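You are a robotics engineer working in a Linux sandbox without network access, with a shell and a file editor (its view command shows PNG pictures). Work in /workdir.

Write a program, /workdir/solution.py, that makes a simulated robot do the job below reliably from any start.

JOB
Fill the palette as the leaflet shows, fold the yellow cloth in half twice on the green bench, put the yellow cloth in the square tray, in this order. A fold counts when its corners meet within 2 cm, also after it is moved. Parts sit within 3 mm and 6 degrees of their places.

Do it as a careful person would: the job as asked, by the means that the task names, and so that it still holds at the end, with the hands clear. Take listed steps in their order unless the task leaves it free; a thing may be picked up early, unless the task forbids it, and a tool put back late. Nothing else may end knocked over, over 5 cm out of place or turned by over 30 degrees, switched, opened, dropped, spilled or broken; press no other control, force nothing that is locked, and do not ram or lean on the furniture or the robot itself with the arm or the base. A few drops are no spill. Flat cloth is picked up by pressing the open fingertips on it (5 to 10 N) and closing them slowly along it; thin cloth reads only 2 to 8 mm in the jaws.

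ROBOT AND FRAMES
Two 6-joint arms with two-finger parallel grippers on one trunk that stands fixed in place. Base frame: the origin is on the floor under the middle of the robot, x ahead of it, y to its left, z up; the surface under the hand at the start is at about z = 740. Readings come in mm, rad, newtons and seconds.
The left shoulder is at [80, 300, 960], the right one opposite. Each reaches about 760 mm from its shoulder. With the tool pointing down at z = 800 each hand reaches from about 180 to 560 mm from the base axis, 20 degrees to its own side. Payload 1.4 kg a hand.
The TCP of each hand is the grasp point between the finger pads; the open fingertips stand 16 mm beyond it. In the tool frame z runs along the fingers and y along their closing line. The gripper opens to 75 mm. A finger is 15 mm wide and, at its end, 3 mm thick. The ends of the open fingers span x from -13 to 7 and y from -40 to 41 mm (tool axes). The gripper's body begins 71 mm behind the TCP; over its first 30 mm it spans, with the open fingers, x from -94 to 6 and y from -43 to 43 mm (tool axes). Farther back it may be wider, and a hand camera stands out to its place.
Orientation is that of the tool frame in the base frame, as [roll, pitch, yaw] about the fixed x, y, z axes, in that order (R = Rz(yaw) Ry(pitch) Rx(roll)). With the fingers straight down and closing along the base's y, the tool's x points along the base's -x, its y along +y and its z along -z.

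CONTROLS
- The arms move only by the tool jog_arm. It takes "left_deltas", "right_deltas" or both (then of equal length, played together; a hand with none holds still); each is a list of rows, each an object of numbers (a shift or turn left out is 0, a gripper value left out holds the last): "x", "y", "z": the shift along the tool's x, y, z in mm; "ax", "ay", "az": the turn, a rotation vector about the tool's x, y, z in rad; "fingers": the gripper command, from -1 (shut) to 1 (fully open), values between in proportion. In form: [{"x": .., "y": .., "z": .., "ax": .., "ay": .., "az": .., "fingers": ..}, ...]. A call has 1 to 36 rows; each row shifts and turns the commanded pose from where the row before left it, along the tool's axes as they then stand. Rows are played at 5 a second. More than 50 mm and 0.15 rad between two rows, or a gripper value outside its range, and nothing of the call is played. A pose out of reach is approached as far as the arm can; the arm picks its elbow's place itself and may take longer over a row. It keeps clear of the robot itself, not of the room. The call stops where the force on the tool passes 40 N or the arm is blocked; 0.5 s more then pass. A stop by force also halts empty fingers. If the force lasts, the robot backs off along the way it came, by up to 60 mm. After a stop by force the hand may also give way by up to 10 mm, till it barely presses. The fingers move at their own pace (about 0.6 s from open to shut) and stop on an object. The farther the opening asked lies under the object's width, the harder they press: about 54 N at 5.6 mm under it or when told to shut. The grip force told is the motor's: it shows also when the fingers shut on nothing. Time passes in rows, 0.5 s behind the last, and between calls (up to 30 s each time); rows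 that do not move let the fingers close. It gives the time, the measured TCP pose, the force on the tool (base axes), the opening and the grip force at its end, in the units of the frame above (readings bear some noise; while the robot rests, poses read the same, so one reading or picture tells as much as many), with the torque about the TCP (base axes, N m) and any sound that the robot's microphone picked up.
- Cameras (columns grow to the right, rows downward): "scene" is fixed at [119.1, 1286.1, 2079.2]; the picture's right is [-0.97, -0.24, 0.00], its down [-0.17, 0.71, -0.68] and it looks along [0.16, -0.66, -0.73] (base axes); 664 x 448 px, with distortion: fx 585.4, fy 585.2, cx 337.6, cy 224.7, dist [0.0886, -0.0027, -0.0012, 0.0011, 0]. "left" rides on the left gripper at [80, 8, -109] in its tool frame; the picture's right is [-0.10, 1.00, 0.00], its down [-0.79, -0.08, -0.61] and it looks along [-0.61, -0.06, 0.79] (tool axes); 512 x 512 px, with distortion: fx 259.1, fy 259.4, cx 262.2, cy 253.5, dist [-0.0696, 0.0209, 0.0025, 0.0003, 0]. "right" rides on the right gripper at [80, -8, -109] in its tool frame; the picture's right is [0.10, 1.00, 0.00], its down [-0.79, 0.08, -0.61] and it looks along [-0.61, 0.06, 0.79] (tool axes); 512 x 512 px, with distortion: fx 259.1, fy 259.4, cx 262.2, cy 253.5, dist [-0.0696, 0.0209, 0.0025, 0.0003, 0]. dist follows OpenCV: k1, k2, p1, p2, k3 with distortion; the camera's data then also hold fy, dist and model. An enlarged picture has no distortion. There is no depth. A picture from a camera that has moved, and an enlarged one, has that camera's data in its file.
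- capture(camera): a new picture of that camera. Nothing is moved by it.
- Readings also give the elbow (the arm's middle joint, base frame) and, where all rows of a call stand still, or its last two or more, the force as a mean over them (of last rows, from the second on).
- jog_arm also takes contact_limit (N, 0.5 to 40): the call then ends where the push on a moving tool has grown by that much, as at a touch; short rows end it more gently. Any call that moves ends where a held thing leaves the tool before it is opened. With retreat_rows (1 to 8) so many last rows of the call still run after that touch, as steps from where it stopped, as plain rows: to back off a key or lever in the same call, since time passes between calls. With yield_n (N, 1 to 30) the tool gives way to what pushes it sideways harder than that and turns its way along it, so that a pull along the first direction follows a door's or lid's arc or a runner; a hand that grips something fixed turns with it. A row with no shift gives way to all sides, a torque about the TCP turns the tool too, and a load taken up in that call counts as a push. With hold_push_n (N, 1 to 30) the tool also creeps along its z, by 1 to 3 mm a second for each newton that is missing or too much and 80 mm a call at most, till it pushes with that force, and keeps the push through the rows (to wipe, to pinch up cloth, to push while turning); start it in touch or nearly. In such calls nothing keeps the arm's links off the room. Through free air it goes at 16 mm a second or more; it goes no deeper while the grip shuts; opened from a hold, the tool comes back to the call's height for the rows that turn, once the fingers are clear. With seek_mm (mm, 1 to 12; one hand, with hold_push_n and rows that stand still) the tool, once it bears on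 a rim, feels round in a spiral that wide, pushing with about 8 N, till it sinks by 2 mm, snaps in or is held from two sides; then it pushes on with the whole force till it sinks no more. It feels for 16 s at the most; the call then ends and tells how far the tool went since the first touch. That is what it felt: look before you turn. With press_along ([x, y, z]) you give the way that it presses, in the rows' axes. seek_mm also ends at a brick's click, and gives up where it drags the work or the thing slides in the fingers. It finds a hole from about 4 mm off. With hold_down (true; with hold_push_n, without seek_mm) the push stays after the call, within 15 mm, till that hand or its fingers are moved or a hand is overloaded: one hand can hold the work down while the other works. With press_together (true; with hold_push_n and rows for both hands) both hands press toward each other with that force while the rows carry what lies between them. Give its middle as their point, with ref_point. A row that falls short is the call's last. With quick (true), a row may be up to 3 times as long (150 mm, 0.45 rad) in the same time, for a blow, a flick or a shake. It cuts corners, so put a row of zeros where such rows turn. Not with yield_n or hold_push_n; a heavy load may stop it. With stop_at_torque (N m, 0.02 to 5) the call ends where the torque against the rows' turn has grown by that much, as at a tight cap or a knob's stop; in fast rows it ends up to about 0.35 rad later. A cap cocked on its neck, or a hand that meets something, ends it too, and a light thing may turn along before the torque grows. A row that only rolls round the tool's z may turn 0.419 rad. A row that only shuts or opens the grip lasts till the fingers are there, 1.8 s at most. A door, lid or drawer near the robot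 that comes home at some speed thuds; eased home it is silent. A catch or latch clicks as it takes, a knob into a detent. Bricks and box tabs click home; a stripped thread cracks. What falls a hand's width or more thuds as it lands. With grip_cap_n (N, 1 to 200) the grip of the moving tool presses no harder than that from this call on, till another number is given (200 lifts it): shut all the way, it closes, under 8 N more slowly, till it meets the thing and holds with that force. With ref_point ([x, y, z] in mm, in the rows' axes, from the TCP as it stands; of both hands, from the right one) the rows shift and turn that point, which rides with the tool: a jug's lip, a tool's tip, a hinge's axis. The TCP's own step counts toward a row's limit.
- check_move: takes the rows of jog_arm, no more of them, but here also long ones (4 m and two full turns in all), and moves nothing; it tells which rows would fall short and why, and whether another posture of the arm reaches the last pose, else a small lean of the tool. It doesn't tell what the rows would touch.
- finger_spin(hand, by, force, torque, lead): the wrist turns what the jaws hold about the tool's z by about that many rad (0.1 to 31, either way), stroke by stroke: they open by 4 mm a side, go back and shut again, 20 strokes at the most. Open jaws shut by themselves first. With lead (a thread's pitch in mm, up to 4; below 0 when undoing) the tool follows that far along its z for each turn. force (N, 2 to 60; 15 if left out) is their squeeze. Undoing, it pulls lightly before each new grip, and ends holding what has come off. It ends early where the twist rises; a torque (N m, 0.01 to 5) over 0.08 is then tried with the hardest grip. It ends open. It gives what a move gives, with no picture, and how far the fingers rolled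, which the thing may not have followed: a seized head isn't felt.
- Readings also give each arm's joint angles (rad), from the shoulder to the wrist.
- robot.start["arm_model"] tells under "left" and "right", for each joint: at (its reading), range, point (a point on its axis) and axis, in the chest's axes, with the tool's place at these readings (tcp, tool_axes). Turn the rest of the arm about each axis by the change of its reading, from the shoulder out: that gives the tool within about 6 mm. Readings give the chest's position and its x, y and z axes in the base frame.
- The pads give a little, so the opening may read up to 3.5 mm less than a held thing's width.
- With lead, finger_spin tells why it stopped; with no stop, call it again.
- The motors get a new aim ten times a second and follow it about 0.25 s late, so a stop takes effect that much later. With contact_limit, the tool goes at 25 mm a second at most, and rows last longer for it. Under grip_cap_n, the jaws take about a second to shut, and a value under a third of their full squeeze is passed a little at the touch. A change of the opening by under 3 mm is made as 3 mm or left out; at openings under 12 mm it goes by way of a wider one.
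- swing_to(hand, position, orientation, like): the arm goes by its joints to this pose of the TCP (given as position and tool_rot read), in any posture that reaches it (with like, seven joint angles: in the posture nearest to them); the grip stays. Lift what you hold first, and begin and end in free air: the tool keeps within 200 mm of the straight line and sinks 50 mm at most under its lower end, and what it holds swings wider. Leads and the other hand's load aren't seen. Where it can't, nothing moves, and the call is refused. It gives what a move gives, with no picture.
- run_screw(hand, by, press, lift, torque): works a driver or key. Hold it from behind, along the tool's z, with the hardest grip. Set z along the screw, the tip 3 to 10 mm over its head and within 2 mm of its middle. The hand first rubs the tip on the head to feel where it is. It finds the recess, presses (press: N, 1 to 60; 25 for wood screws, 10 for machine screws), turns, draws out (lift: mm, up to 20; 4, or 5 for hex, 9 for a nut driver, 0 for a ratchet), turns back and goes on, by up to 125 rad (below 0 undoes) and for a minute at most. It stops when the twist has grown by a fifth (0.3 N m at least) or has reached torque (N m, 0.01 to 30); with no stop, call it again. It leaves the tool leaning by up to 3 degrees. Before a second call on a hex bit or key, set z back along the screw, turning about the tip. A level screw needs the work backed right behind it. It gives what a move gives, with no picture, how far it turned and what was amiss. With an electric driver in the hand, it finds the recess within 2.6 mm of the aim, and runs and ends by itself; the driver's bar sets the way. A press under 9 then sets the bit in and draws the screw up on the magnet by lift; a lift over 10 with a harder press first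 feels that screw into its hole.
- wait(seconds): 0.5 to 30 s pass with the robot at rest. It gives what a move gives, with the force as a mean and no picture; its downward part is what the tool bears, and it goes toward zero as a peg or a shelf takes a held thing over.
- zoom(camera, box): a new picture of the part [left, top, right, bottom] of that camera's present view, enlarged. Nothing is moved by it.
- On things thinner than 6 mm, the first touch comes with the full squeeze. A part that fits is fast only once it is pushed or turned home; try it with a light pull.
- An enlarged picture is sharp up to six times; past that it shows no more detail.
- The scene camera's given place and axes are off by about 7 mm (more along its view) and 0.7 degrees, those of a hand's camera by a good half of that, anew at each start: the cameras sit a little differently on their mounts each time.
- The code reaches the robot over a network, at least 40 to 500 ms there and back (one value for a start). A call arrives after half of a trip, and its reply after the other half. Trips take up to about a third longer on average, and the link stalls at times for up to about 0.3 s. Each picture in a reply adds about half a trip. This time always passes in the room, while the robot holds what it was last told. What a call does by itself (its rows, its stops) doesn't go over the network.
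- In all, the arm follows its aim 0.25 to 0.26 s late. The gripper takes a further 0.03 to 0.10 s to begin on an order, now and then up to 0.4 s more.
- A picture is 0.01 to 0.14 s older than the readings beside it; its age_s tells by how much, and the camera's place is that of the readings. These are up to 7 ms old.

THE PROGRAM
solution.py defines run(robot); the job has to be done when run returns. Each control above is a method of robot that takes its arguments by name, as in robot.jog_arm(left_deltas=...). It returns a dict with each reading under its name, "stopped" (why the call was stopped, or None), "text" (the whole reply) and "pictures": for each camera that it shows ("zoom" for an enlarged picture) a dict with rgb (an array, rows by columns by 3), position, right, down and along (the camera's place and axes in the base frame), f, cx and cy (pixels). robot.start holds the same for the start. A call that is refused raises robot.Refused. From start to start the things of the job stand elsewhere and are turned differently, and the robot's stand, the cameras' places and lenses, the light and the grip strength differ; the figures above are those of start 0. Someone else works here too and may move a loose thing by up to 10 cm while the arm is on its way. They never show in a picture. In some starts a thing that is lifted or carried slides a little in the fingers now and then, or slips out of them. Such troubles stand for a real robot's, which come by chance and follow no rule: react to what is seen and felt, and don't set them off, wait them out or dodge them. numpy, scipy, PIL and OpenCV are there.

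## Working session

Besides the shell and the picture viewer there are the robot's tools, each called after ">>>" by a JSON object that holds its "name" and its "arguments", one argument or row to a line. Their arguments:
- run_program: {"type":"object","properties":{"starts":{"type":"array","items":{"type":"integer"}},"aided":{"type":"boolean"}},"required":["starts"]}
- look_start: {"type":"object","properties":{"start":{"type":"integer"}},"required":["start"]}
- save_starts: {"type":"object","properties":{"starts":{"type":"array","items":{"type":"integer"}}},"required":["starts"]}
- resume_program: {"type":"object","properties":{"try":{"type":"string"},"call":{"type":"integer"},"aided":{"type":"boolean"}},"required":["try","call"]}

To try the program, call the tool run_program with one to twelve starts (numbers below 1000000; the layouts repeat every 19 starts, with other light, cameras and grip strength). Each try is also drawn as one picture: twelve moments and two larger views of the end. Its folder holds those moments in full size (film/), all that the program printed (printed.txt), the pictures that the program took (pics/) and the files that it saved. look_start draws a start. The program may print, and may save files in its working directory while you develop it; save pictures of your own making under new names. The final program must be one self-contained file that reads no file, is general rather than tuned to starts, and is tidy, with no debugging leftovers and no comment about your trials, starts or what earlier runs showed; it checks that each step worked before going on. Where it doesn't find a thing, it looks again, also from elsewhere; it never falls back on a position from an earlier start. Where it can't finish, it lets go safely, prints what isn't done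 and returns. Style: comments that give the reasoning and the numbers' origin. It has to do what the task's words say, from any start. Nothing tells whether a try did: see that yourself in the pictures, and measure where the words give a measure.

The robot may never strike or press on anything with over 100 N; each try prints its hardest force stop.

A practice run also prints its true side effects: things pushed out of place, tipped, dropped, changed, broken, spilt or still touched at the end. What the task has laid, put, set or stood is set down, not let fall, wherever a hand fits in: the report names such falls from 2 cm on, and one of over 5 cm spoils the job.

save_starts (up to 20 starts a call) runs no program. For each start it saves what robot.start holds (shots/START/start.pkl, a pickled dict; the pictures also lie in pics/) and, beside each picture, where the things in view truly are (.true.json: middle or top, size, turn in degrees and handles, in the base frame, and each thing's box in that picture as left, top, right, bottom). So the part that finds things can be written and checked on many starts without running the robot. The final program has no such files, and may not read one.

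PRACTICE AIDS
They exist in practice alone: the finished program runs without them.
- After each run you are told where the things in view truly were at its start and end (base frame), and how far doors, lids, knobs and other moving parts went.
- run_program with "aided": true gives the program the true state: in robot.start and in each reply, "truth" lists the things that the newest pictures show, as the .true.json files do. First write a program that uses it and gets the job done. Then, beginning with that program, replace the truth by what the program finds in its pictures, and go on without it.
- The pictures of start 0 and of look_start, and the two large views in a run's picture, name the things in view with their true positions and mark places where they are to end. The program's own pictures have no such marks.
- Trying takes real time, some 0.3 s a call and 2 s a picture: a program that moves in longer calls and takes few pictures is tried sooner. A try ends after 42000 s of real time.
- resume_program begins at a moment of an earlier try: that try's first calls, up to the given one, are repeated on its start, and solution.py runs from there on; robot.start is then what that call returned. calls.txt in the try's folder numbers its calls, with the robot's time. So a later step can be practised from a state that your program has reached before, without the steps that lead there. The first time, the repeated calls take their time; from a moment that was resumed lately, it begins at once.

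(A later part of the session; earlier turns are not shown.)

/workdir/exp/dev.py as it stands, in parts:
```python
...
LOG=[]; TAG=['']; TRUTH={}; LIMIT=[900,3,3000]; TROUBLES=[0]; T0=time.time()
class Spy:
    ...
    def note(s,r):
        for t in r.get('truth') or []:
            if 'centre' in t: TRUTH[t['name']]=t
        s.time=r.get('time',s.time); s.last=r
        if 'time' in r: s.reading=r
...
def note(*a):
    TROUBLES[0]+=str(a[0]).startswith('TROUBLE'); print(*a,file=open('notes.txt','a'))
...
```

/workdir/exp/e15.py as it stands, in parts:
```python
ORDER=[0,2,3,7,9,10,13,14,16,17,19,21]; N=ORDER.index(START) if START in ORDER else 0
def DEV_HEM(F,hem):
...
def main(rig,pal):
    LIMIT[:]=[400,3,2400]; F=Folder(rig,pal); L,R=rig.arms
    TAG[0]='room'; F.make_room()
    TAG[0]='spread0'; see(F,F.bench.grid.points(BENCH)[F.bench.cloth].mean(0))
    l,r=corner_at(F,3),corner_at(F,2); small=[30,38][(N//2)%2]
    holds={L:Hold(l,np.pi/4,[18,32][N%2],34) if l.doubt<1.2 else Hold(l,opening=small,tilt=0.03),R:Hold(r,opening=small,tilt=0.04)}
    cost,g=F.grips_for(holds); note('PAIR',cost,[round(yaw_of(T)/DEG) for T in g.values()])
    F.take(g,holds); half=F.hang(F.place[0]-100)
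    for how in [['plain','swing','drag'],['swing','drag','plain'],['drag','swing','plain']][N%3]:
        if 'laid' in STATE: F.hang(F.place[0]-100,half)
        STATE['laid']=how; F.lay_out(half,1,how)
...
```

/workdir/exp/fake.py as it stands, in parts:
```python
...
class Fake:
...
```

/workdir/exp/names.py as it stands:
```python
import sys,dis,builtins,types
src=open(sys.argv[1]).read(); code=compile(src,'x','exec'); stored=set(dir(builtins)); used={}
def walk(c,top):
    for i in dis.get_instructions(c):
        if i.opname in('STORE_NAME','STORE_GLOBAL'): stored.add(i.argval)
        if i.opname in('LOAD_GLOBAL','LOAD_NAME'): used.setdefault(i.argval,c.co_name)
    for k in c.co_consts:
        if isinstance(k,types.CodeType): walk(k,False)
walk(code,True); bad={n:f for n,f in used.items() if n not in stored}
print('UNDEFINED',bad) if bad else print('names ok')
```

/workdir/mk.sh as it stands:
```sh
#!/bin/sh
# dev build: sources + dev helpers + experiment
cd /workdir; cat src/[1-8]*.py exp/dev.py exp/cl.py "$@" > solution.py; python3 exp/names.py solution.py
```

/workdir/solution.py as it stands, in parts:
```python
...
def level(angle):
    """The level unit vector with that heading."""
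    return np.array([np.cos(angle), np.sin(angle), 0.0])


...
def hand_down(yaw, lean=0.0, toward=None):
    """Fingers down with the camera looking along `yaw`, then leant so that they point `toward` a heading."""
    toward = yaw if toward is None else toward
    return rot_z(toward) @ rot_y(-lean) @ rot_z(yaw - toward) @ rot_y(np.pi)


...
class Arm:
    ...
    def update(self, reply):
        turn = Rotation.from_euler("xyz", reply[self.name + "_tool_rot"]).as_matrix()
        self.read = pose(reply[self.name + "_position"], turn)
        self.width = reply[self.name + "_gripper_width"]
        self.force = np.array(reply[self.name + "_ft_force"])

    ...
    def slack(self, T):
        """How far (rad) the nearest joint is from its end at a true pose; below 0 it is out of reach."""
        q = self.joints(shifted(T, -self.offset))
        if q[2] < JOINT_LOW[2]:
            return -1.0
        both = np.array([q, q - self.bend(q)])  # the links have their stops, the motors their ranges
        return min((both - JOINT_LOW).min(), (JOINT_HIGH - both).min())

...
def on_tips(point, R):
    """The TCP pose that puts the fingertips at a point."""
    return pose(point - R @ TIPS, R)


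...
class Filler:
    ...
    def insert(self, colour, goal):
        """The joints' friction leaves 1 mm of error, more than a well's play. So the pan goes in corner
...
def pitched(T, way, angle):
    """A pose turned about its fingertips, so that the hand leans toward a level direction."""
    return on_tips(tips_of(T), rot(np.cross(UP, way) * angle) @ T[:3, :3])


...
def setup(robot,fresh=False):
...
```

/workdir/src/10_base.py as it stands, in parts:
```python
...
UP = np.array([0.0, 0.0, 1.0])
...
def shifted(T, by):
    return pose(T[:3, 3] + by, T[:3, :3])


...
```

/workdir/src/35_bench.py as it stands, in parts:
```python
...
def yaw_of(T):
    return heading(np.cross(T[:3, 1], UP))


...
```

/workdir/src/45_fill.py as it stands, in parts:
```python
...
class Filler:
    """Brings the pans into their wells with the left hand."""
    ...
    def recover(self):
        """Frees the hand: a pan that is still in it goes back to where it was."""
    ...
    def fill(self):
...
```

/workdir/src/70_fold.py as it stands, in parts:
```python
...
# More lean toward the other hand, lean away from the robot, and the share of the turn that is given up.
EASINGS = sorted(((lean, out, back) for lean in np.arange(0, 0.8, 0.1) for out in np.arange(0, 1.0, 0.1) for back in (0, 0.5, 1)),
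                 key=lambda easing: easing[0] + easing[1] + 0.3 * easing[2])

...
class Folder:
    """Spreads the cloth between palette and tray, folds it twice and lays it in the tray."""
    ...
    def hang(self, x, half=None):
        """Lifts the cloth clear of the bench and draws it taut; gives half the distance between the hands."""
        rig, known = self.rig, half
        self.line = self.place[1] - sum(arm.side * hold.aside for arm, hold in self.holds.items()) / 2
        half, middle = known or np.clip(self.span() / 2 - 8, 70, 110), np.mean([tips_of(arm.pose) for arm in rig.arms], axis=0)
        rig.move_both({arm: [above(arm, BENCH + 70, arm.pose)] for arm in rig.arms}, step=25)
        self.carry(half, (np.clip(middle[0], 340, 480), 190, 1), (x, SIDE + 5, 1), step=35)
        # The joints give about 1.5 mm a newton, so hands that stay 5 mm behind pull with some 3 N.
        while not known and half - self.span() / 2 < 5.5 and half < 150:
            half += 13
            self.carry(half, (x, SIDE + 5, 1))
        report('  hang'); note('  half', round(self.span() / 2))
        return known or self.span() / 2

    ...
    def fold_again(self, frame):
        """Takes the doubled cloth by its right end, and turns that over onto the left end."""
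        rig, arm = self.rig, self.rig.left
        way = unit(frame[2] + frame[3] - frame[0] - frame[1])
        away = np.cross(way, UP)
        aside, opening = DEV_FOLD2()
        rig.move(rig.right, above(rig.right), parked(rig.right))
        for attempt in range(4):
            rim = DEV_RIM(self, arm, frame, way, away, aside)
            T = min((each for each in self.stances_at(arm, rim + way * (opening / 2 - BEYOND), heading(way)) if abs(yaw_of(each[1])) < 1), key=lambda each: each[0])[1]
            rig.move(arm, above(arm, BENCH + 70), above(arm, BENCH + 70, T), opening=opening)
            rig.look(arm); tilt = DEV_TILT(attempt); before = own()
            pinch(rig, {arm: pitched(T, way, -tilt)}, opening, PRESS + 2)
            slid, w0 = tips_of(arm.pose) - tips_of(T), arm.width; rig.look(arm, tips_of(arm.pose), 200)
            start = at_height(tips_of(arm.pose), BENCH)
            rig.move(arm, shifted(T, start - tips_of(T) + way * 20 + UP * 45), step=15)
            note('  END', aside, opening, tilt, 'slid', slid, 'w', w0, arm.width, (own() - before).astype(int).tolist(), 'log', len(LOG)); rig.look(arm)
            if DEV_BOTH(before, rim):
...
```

```bash
cd /workdir && cat exp/e10.py; cat src/45_fill.py
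```

```text
def main(rig,pal):
    F=Filler(rig,pal); STATE['pal']=pal
    F.fill(); print(len(F.seated),'seated at call',rig.robot.calls)
    TAG[0]='cloth'; b=survey(rig,F.palette); mid=b.grid.points(BENCH)[b.cloth].mean(0); STATE['pal2']=F.palette
    for arm in rig.arms:
        rig.move(rig.other(arm),parked(rig.other(arm)))
        for turn in (0,1.3*-arm.side):
            if hover(rig,b,arm,mid,400,turn): rig.look(arm,mid,400)


# ------------------------------------------------------------------ filling the palette

GRIP_DEPTH = 8.0    # of the fingertips under a pan's top; a seated pan stands 10 mm proud
CARRY = BENCH + 58  # with the fingertips this high, a held pan just clears the others
SLOPE = 0.14        # of a pan as it enters its well: its low corner lies 3.6 mm or more under the others
ROLL = 1.1          # turned this far, a pan topples onto its next face (from 0.97 rad on)


def finger_points(opening):
    """Points on the last 26 mm of both fingers, in tool axes (see FINGER)."""
    return np.array([[x, side * (opening / 2 + y), 16 - back] for side in (-1, 1) for back in (0, 8, 16, 26)
                     for x in np.linspace(-4 - 0.8 * back, 6, 4) for y in (0, 2.5 + 0.15 * back)])


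def nearest_twin(T, to):
    """Of the poses in which a pan looks the same, or its bare shell does, the nearest to another."""
    twins = [T @ pose(MIDDLE, turn) @ pose(-MIDDLE) for turn in (np.eye(3), rot_z(np.pi), rot_x(np.pi), rot_y(np.pi))]
    return max(twins, key=lambda twin: np.trace(twin[:3, :3].T @ to[:3, :3]))


def sits(T, seat_pose):
    """Whether a pan is in its place: the job allows 3 mm and 6 degrees."""
    miss = inverse(seat_pose) @ nearest_twin(T, seat_pose)
    return T[2, 2] > 0 and norm(miss[:3, 3]) < 3 and norm(rot_vector(miss[:3, :3])) < 5 * DEG


class Filler:
    """Brings the pans into their wells with the left hand."""

    def __init__(self, rig, palette):
        self.rig, self.arm, self.palette = rig, rig.left, palette
        self.bench, self.seated, self.loose = None, [], []
        self.held = None    # the held pan's pose in the tool's frame
        self.origin = None  # where it was taken from
        self.uncovered = 0  # how often the cloth was moved

    # ---- planning

    def gap(self, T, opening, own):
        """How far the fingers are from the other pans and the cloth at a pose; 0 where the hand can't go."""
        fingers = apply(T, finger_points(opening))
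        local = apply(inverse(self.palette), fingers)
        floor = np.where(within(local[:, 0], local[:, 1], PALETTE_HALF), PALETTE_TOP - 2.5, BENCH + 1.5)
        if np.any(fingers[:, 2] < floor) or not self.bench.allows(self.arm, T):
            return 0.0
        others = [pan for pan in self.loose if pan is not own] + [Pan(seat(self.palette, colour)) for colour in self.seated]
        to_cloth = self.bench.grid.sample(self.bench.to_cloth, fingers[fingers[:, 2] < BENCH + 25]).min(initial=20)
        return min([to_cloth] + [pan.gap(fingers) for pan in others if norm(pan.middle - T[:3, 3]) < 90])

    def grips(self, pan, most_lean):
        """Ways to pinch a pan by two opposite faces: (cost, the tool's pose in the pan's frame, the axis pinched)."""
        for lean in np.arange(-0.55, 0.66, 0.05):
            # A leant fingertip reaches deeper with one of its corners, which lie 5 mm off its middle.
            depth = GRIP_DEPTH - 5 * abs(np.sin(lean)) if pan.upright else min(PAN[pan.standing] / 2, 13)
            tips = pan.middle + pan.up * (PAN[pan.standing] / 2 - depth)
            for axis in {0, 1, 2} - {pan.standing} if abs(lean) < most_lean else ():
                for across in (pan.pose[:3, axis], -pan.pose[:3, axis]):
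                    T = on_tips(tips, np.column_stack([np.cross(pan.up, across), across, -pan.up]) @ rot_y(lean))
                    gap = self.gap(T, PAN[axis] + 10, pan)
                    if gap > 1 and self.arm.slack(shifted(T, pan.up * 30)) > 0.03:
                        yield abs(lean) + self.strain(T, gap), inverse(pan.pose) @ T, axis

    def strain(self, T, gap):
        return 0.1 * max(0, 6 - gap) + 2 * max(0, 0.2 - self.arm.slack(T))

    def best_move(self, pan, goals, most_lean):
        """The cheapest (grip, axis, goal) that takes a pan to one of goals(axis), or None."""
        moves = []
        for cost, grip, axis in self.grips(pan, most_lean):
            for extra, goal in goals(axis):
                gap = min(self.gap(goal @ grip, PAN[axis] + more, pan) for more in (0, 5))
                if gap > 3 and self.arm.slack(shifted(goal @ grip, UP * 25)) > 0.03:
                    moves.append((cost + extra + self.strain(goal @ grip, gap), grip, axis, goal))
        return min(moves, key=lambda move: move[0])[1:] if moves else None

    def free_spot(self, pan):
        """A bare place on the bench where the arm can take a pan from all sides."""
        points = self.bench.grid.points(BENCH)
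        room = depth_inside(self.bench.bare, self.bench.grid.cell)
        for other in self.loose:
            if other is not pan:
                room = np.minimum(room, norm(points - other.middle) - 20)
        score = np.minimum(room, 70) - 0.3 * np.abs(norm(points[..., :2] - self.arm.base[:2]) - 350) - 0.02 * norm(points - pan.middle)
        score[points[..., 0] < 270] = -np.inf
        return points[np.unravel_index(score.argmax(), score.shape)]

    def resting_goals(self, pan, axis, spot):
        """Poses to set a pan down at a spot: as it lies, or, better, rolled toward having its paint up."""
        across = pan.pose[:3, axis]
        levelled = np.column_stack([across, np.cross(pan.up, across), pan.up]).T @ pan.pose[:3, :3]
        turns = [(0.0 if pan.upright else 3.0, levelled)]
        if not pan.upright and axis != 2:
            turns += [(0.0, rot_x(roll) @ levelled) for roll in (ROLL, -ROLL) if (rot_x(roll) @ levelled)[2, 2] > levelled[2, 2] + 0.4]
        # With the jaws closing toward the shoulder, the wrist is free to lean far to either side.
        for cost, R in turns:
            for yaw in heading(spot - self.arm.base) + np.array([0, np.pi]):
                T = pose(spot, rot_z(yaw) @ R) @ pose(-MIDDLE)
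                yield cost, shifted(T, UP * (BENCH + 0.5 - apply(T, box_points(PAN))[:, 2].min()))

    # ---- looking

    def sight(self, expected, painted=True, span=75):
        """The pose of a pan that lies about as expected, or None."""
        view = self.rig.look(self.arm, expected[:3, 3], span)
        T = follow_paint(view, expected) if painted else None
        if T is None:
            middle = apply(expected, MIDDLE)
            others = [pan for pan in self.loose if norm(pan.middle - middle) > 14]
            pans = pans_in(view, expected[:3, 3], 14) or [white_shell(view, middle, others) if expected[2, 2] < 0.75 else None]
            T = pans[0].pose if pans[0] else None
        return None if T is None else nearest_twin(T, expected)

    def sight_seat(self, colour, pan):
        """Where a picture from close above shows a colour's seat, with a pan hiding part of the palette."""
        filled = [WELL_COLOURS.index(each) for each in self.seated]
        view = self.rig.look(self.arm, seat(self.palette, colour)[:3, 3] + 30 * self.arm.pose[:3, 0], 210)
        hidden = view.silhouette(apply(inverse(view.pose) @ pan, box_points(PAN)), 6)
        # Seen with the hand turned another way, the palette may seem to lie a few mm off.
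        for offset in ([0, 0, 0], [4, 0, 0], [-4, 0, 0], [0, 4, 0], [0, -4, 0]):
            seen = fit_palette(view, self.palette @ pose(offset), filled, hidden)
            if seen is not None:
                self.palette = lying_flat(view.pose @ seen, PALETTE_TOP)
                return seat(view.pose @ seen, colour)
        raise Disturbed("the palette isn't where it was")

    def check_palette(self):
        """Finds the palette anew and notes which pans sit in it; gives those that lie on it otherwise."""
        rig, arm = self.rig, self.arm
        filled = [WELL_COLOURS.index(each) for each in self.seated]
        for distance, turn in ((260, 0.0), (340, 0.7), (400, -0.7)):
            hover(rig, self.bench, arm, self.palette[:3, 3], distance, turn)
            view = rig.look(arm)
            seen = search_palette(view, filled, self.palette)
            if seen is not None:
                break
        else:
            raise Disturbed("the palette is nowhere to be seen")
        self.palette = lying_flat(view.pose @ seen, PALETTE_TOP)
        hover(rig, self.bench, arm, apply(self.palette, WELLS.mean(0)), 250, 0.0)
        view = rig.look(arm)
        seen = fit_palette(view, self.palette, filled)
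        palette, pans = self.palette if seen is None else view.pose @ seen, []
        for x in (-60, 8, 70):
            for y in (28, -28):
                view = rig.look(arm, apply(palette, [x, y, 5]), 120)
                pans += [pan for pan in pans_in(view) if all(norm(pan.middle - other.middle) > 15 for other in pans)]
        homes = {colour: pan for colour in STEPS for pan in pans if pan.hue == hue_of(colour) and sits(pan.pose, seat(palette, colour))}
        self.seated = [colour for colour in STEPS if colour in homes]
        # An empty well looks like black paint that is nearer to the camera, behind which lies the well's middle.
        empty = lambda pan: pan.hue == "black" and norm(apply(palette, WELLS) - view.on_plane(view.project(pan.pose[:3, 3]), PALETTE_TOP)).min() < 6
        return [pan for pan in pans if pan not in homes.values() and not empty(pan)
                and within(*apply(inverse(palette), pan.middle)[:2], PALETTE_HALF)]

    def take_stock(self, on_palette):
        """Finds all loose pans; where some are missing, it looks from other sides and under the cloth."""
        for turn in (0.0, 0.9, -0.9):
            self.bench = survey(self.rig, self.palette)
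            count = len(STEPS) - len(self.seated)
            self.loose = on_palette + loose_pans(self.rig, self.bench, count - len(on_palette), turn)
            note('stock', len(self.loose), self.rig.robot.time, self.rig.robot.calls, *['\n   ' + s for s in pan_errs(self.loose)])
            if len(self.loose) >= count:
                return
            if turn > 0 or (turn == 0 and not self.uncovered):
                self.uncover()

    def uncover(self):
        """Moves the cloth; from the second time on it is lifted, since a dragged cloth may take a pan along."""
        self.uncovered += 1
        draw_cloth_aside(self.rig, self.bench, 20 if self.uncovered == 1 else 170)

    # ---- moving

    def travel(self, T, **options):
        self.rig.move(self.arm, above(self.arm, CARRY), above(self.arm, CARRY, T), T, **options)

    def pick(self, pan, grip, width):
        rig, arm, T = self.rig, self.arm, pan.pose
        self.travel(shifted(T @ grip, pan.up * 24), opening=width + (10 if pan.upright else 24))
        for _ in range(3):
            T = self.sight(T, pan.hue is not None)
            if T is None:
                raise Disturbed("a pan isn't where it was")
            # The picture tells the pan's place and heading better than its slope.
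            T = pose(T[:3, 3], rot(pan.up * (rot_vector(T[:3, :3] @ pan.pose[:3, :3].T) @ pan.up)) @ pan.pose[:3, :3])
            if norm((T @ grip)[:3, 3] + pan.up * 24 - arm.pose[:3, 3]) < 7:
                break
            rig.move(arm, shifted(T @ grip, pan.up * 24))
        rig.move(arm, shifted(T @ grip, pan.up * 14), opening=width + 10)
        rig.settle({arm: shifted(T @ grip, pan.up * 14)}, 1.2, 2)
        rig.move(arm, T @ grip, step=7)
        rig.settle({arm: T @ grip}, 1.0, 2)
        held = inverse(arm.pose) @ T
        rig.fingers([arm], 0)
        if abs(arm.width - width + 1.5) > 3.5:  # the pads give by about 1.5 mm
            raise Disturbed("the jaws didn't close on a pan")
        self.held, self.origin = held, T
        self.loose.remove(pan)
        rig.move(arm, shifted(arm.pose, pan.up * 12), step=12)

    def set_down(self, goal):
        rig, arm = self.rig, self.arm
        self.travel(shifted(goal, UP * 8) @ inverse(self.held))
        rig.move(arm, goal @ inverse(self.held), step=4)
        self.let_go(14)

    def let_go(self, more):
        self.held = None
        self.rig.fingers([self.arm], min(JAW, self.arm.width + 1.5 + more))
        self.rig.move(self.arm, above(self.arm, tips_of(self.arm.pose)[2] + 26, self.arm.pose), step=13)

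    def insert(self, colour, goal):
        """The joints' friction leaves 1 mm of error, more than a well's play. So the pan goes in corner
        first, 2.5 mm clear of the walls, slides against them and is set straight there."""
        rig, arm = self.rig, self.arm

        def tool(corner, slope, outward, height):
            pivot = at_height(corner * PAN[:2] / 2, -PAN[2])
            turn = rot(slope * np.array([-corner[1], corner[0], 0]))
            return goal @ pose(pivot + at_height(corner * outward, height), turn) @ pose(-pivot) @ inverse(self.held)

        for attempt in range(4):
            self.travel(shifted(goal, UP * (WELL_DEPTH + 13)) @ inverse(self.held))
            T = self.sight(arm.pose @ self.held, span=60)
            if T is None:
                raise Disturbed("the pan doesn't show in the fingers")
            self.held, goal = inverse(arm.pose) @ T, nearest_twin(self.sight_seat(colour, T), goal)
            corners = sorted(CORNERS, key=lambda corner: -arm.slack(tool(corner, SLOPE, 0, 0)))
            corner = corners[attempt]
            start = tool(corner, SLOPE, -2.5, WELL_DEPTH + 3)
            rig.move(arm, start, step=10)
            rig.settle({arm: start}, 0.9, 2)
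            stages = [(SLOPE, -2.5, WELL_DEPTH - 4), (SLOPE, 2, WELL_DEPTH - 4.5), (SLOPE / 2, 2, WELL_DEPTH - 5.5), (0, 1.5, 0), (0, 0, -2.5)]
            rig.play({arm: [tool(corner, *stage) for stage in stages]}, step=2.5, loaded=True)
            # Fingertips that hold the pan low meet the palette first; the pan then drops the rest.
            short = (arm.pose @ self.held)[2, 3] - goal[2, 3]
            tips = apply(arm.pose, finger_points(arm.width))[:, 2].min() - (goal[2, 3] - PAN[2] + WELL_DEPTH)
            note('  down', corner, 'held', self.held[:3, 3], apply(inverse(goal), (arm.pose @ self.held)[:3, 3]), round(tips, 1), arm.force)
            if short < 4 or (tips < 1.5 and short < 6):
                break
        else:
            raise Disturbed("a pan doesn't go into its well")
        self.let_go(5)
        T = self.sight(goal)
        if T is None or not sits(T, self.sight_seat(colour, T)):
            raise Disturbed("a pan doesn't sit in its well")
        self.seated.append(colour)

    def recover(self):
        """Frees the hand: a pan that is still in it goes back to where it was."""
        if self.held is not None and self.arm.width > 12:
            try:
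                self.set_down(self.origin)
            except Disturbed:
                pass
        self.let_go(10)

    # ---- the steps

    def shift(self, pan):
        """Sets a pan down where it is easy to reach, and turns its paint up if it can."""
        spot = self.free_spot(pan)
        if pan.upright and norm(pan.middle - spot) < 25:
            raise Disturbed("the hand can't get at a well")
        move = self.best_move(pan, lambda axis: self.resting_goals(pan, axis, spot), 0.7)
        if move is None:
            if self.bench.grid.sample(self.bench.to_cloth, pan.middle[None])[0] < 45:
                self.uncover()
            raise Disturbed("the hand can't get at a pan")
        grip, axis, goal = move
        note('shift', pan.hue, pan.middle, 'to', spot, 'axis', axis, 'up', round(pan.pose[2, 2], 2), round(goal[2, 2], 2), 'lean', round(np.arccos(-(pan.pose @ grip)[2, 2] * .99999) / DEG), round(np.arccos(-(goal @ grip)[2, 2] * .99999) / DEG), 'call', self.rig.robot.calls)
        self.pick(pan, grip, PAN[axis])
        self.set_down(goal)
        self.loose += pans_at(self.rig, self.bench, spot + UP * 20, self.loose)

    def advance(self):
        """Puts the next pan into its well, or does what has to be done for that."""
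        colour = next(colour for colour in STEPS if colour not in self.seated)
        pans = sorted((pan for pan in self.loose if pan.hue == hue_of(colour)), key=lambda pan: -pan.shade)
        # Orange is about 1.1 times as bright as the rim beside it, brown 0.65 times.
        if colour == "orange" and len(pans) == 1 and pans[0].shade < 0.85 and "brown" not in self.seated:
            pans = []
        pans = pans or [pan for pan in self.loose if pan.hue is None]
        if not pans:
            raise Disturbed(f"the {colour} pan is missing")
        pan, goal = pans[0], seat(self.palette, colour)
        # Between the rows of wells the fingers have 26 mm, between neighbours in a row only 8.
        seats = lambda axis: [(0.3 * (axis == 0), goal @ pose(R=rot_z(turn))) for turn in (0, np.pi)]
        move = self.best_move(pan, seats, 0.37) if pan.upright else None
        if move is None:
            return self.shift(pan)
        grip, axis, goal = move
        TAG[0] = colour; note('place', colour, pan.middle, 'axis', axis, 'lean', round(np.arccos(-grip[2, 2] * .99999) / DEG), 't', self.rig.robot.time, 'call', self.rig.robot.calls)
        self.pick(pan, grip, PAN[axis])
        self.insert(colour, goal)

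    def fill(self):
        trouble = None
        for attempt in range(7):
            try:
                if attempt:
                    self.recover()
                TAG[0] = 'stock'; self.take_stock(self.check_palette() if self.bench else [])
                for _ in range(2 * len(STEPS)):
                    if len(self.seated) < len(STEPS):
                        self.advance()
                TAG[0] = 'check'; self.check_palette()
                if len(self.seated) == len(STEPS):
                    return
                note('TROUBLE check', self.seated)
            except Disturbed as error:
                trouble = error
                note('TROUBLE', error, self.rig.robot.calls, len(LOG))
        raise GiveUp(str(trouble))
```

```bash
cd /workdir && cat > /tmp/r.py <<'E'
import sys,os; sys.path.insert(0,'/workdir/exp'); from fake import *
os.makedirs('/tmp/f/099_start2',exist_ok=True); os.chdir('/tmp/f/099_start2')
G={}; exec(compile(open('/workdir/solution.py').read(),'solution.py','exec'),G); globals().update({k:v for k,v in G.items() if k not in('G','n')})
fk=Fake(2,G); rig,pal=setup(fk); L,R=rig.arms
np.set_printoptions(precision=2)
for x in (320,350,380):
  for y in (-100,-137,-170):
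    print(x,y,[' '.join('%5.2f'%L.slack(pitched(on_tips(np.array([x,y,z]),hand_down(0,lean)),level(np.pi/2),-t)) for lean in (0,.15,.3,.45,.6,.75)) for t,z in ((0,740),(.06,750))])
E
python3 /tmp/r.py
```

```text
320 -100 [' 0.41  0.61  0.78  0.94  1.00  0.86', ' 0.25  0.47  0.65  0.81  0.96  0.83']
320 -137 ['-1.00  0.43  0.63  0.80  0.95  0.85', '-1.00  0.17  0.47  0.65  0.81  0.83']
320 -170 ['-1.00 -1.00  0.31  0.59  0.76  0.84', '-1.00 -1.00 -1.00  0.37  0.61  0.77']
350 -100 [' 0.25  0.53  0.73  0.91  1.02  0.88', '-1.00  0.37  0.59  0.78  0.95  0.85']
350 -137 ['-1.00  0.05  0.54  0.76  0.93  0.87', '-1.00 -1.00  0.31  0.61  0.80  0.84']
350 -170 ['-1.00 -1.00 -1.00  0.41  0.65  0.81', '-1.00 -1.00 -1.00 -1.00  0.47  0.68']
380 -100 ['-1.00  0.37  0.66  0.87  1.04  0.91', '-1.00 -1.00  0.51  0.74  0.94  0.87']
380 -137 ['-1.00 -1.00  0.26  0.61  0.82  0.89', '-1.00 -1.00 -1.00  0.43  0.69  0.86']
380 -170 ['-1.00 -1.00 -1.00  0.00  0.50  0.71', '-1.00 -1.00 -1.00 -1.00  0.26  0.57']
```

```bash
cd /workdir && python3 - <<'E'
import re
p='src/70_fold.py'; s=open(p).read()
s=s.replace("np.clip(middle[0], 340, 480), 190, 1)","np.clip(middle[0], 340, 430), 190, 1)")
s=s.replace("if abs(yaw_of(each[1])) < 1), key","if abs(yaw_of(each[1])) < 1 and arm.slack(shifted(pitched(each[1], way, -0.1), UP * 12)) > 0.15), key")
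open(p,'w').write(s)
p='exp/e15.py'; s=open(p).read()
s=s.replace("""    LIMIT[:]=[400,3,2400]; F=Folder(rig,pal); L,R=rig.arms
""","""    LIMIT[:]=[520,3,1700]; P=Filler(rig,pal)
    try: P.fill(); print('pans ok',round(rig.robot.time),round(time.time()-T0))
    except (Exception,KeyboardInterrupt) as e:
        print('pans',len(P.seated),repr(e)[:80],[(f.name,f.lineno) for f in traceback.extract_tb(e.__traceback__)][1:4]); LIMIT[:]=[1e4,99,1e5]; P.recover()
    note('PANS END',rig.robot.calls,len(LOG)); pal=P.palette; TROUBLES[0]=0
    LIMIT[:]=[rig.robot.time+400,3,time.time()-T0+2400]; F=Folder(rig,pal); L,R=rig.arms
""")
open(p,'w').write(s)
E
./mk.sh exp/e15.py && python3 exp/t3.py 2 7 9 10 16 2>&1 | cut -c1-260
```

```text
names ok
2 [432.5   0.  740. ] [ 328. -312.  745.] 190.0
  cost 0.8 [-28, 17]   take ok 25   hang ok 6   plain ok 12   drag ok 14   swing ok 13   back ok 17   fold1 ok 51   fold2 ok 99   tray ok 30
7 [432.5 -45.5 740. ] [ 307. -378.  745.] 163.0
  cost 1.5 [-74, -10]   take ok 24   hang ok 6   plain ok 11   drag ok 14   swing ok 12   back ok 16   fold1 ok 51
   fold2 ValueError('min() iterable argument is empty') [('fold_again', 1915)]
   tray ok 30
9 [432.5   0.  740. ] [ 394. -324.  745.] 241.0
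  cost 2.3 [-73, 61]   take ok 24   hang ok 5   plain ok 9   drag ok 12   swing ok 12   back ok 17   fold1 ok 51   fold2 ok 99   tray ok 30
10 [432.5 -48.5 740. ] [ 433. -369.  745.] 244.0
  cost 1.6 [-56, 29]   take ok 27
   hang Disturbed("the cloth's place is out of reach") [('hang', 1858), ('carry', 1847), ('holding', 1843)]

   plain Disturbed("the cloth's place is out of reach") [('hang', 1858), ('carry', 1847), ('holding', 1843)]

   drag Disturbed("the cloth's place is out of reach") [('hang', 1858), ('carry', 1847), ('holding', 1843)]

   swing Disturbed("the cloth's place is out of reach") [('hang', 1858), ('carry', 1847), ('holding', 1843)]

   back Disturbed("the cloth's place is out of reach") [('hang', 1858), ('carry', 1847), ('holding', 1843)]
   fold1 ok 49
   fold2 ValueError('min() iterable argument is empty') [('fold_again', 1915)]
   tray ok 30
16 [432.5 -27.5 740. ] [ 412. -348.  745.] 241.0
  cost 0.8 [-45, 5]   take ok 24   hang ok 6   plain ok 10   drag ok 13   swing ok 13   back ok 19   fold1 ok 51   fold2 ok 100   tray ok 29
```

```bash
cd /workdir && sed 's/^    attempt(.take.*/    F.take(g,holds); F.line=F.place[1]-16; print([h.lean for h in holds.values()],F.bench.far[::30])\n    for a in rig.arms:\n      for x,z in ((430,190),(330,310),(280,310)):\n        try: F.holding(a,np.array([x,F.line+a.side*120,740+z]),1); print(a.name,x,"ok")\n        except Exception as e: print(a.name,x,"fail")\n    break/' exp/t3.py > /tmp/t4.py && python3 /tmp/t4.py 10; grep -n "def hand_is_clear" -A14 src/*.py
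```

```text
10 [432.5 -48.5 740. ] [ 433. -369.  745.] 244.0
  cost 1.6 [-56, 29][np.float64(0.6300000000000001), np.float64(0.6300000000000003)] [451. 451. 862. 862. 862. 862. 862. 778. 676. 703. 733. 760. 793. 862. 862. 574.]
left 430 ok
left 330 ok
left 280 ok
right 430 ok
right 330 fail
right 280 fail
src/30_calib.py:106:def hand_is_clear(arm, T, floor, margin=0.08):
src/30_calib.py-107-    """Whether the arm reaches T with all of the hand above `floor` and clear of the robot's chest plate."""
src/30_calib.py-108-    points = apply(T, HAND)
src/30_calib.py-109-    # The plate reaches to x = 130, and below z = 850 the robot keeps its hands beyond x = 152.
src/30_calib.py-110-    by_chest = points[:, 0] < np.select([points[:, 2] < 850, points[:, 2] < 1100], [157, 140], 0)
src/30_calib.py-111-    return arm.slack(T) > margin and points[:, 2].min() > floor and not by_chest.any()
src/30_calib.py-112-
src/30_calib.py-113-
src/30_calib.py-114-def camera_on(arm, R, target, distance, ray=(0.0, -0.42)):
src/30_calib.py-115-    """The TCP pose, turned as R, whose camera has `target` at that distance along a ray (x, y at depth 1)."""
src/30_calib.py-116-    return pose(target - R @ apply(arm.mount, unit([*ray, 1]) * distance), R)
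src/30_calib.py-117-
src/30_calib.py-118-
src/30_calib.py-119-def calibration_poses(arm, palette, count):
src/30_calib.py-120-    """Poses that see all the palette and, together, tell most about the arm's errors."""
```

```bash
cd /workdir && python3 - <<'E'
p='src/70_fold.py'; s=open(p).read()
s=s.replace("for lean in np.arange(0, 0.8, 0.1) for out","for lean in np.arange(-0.5, 0.8, 0.1) for out").replace("key=lambda easing: easing[0] + easing[1]","key=lambda easing: abs(easing[0]) + easing[1]")
open(p,'w').write(s)
E
./mk.sh exp/e15.py && python3 exp/t3.py 0 10 3 2>&1 | cut -c1-260
```

```text
names ok
0 [ 432.5 -111.5  740. ] [ 301. -441.  745.] 160.0
  cost 0.8 [-27, 37]   take ok 24   hang ok 6
   plain Disturbed("the cloth's place is out of reach") [('lay_out', 1872), ('carry', 1847), ('holding', 1843)]

   drag Disturbed("the cloth's place is out of reach") [('lay_out', 1872), ('carry', 1847), ('holding', 1843)]

   swing Disturbed("the cloth's place is out of reach") [('lay_out', 1872), ('carry', 1847), ('holding', 1843)]
   back ok 14   fold1 ok 50
   fold2 ValueError('min() iterable argument is empty') [('fold_again', 1915)]
   tray ok 29
10 [432.5 -48.5 740. ] [ 433. -369.  745.] 244.0
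  cost 1.6 [-56, 29]   take ok 27   hang ok 6   plain ok 11   drag ok 14   swing ok 12   back ok 21   fold1 ok 51
   fold2 ValueError('min() iterable argument is empty') [('fold_again', 1915)]
   tray ok 30
3 [432.5   0.  740. ] [ 331. -309.  745.] 193.0
  cost 1.8 [-58, 9]   take ok 24   hang ok 6   plain ok 9   drag ok 12   swing ok 11   back ok 16   fold1 ok 50   fold2 ok 101   tray ok 29
```

```bash
cd /workdir && sed -i 's/^ORDER=\[0,2,3,7,9,10,13,14,16,17,19,21\]/ORDER=[0,2,3,7,9,10,13,14,16,17,4,6]/' exp/e15.py && ./mk.sh exp/e15.py
```

```text
names ok
```

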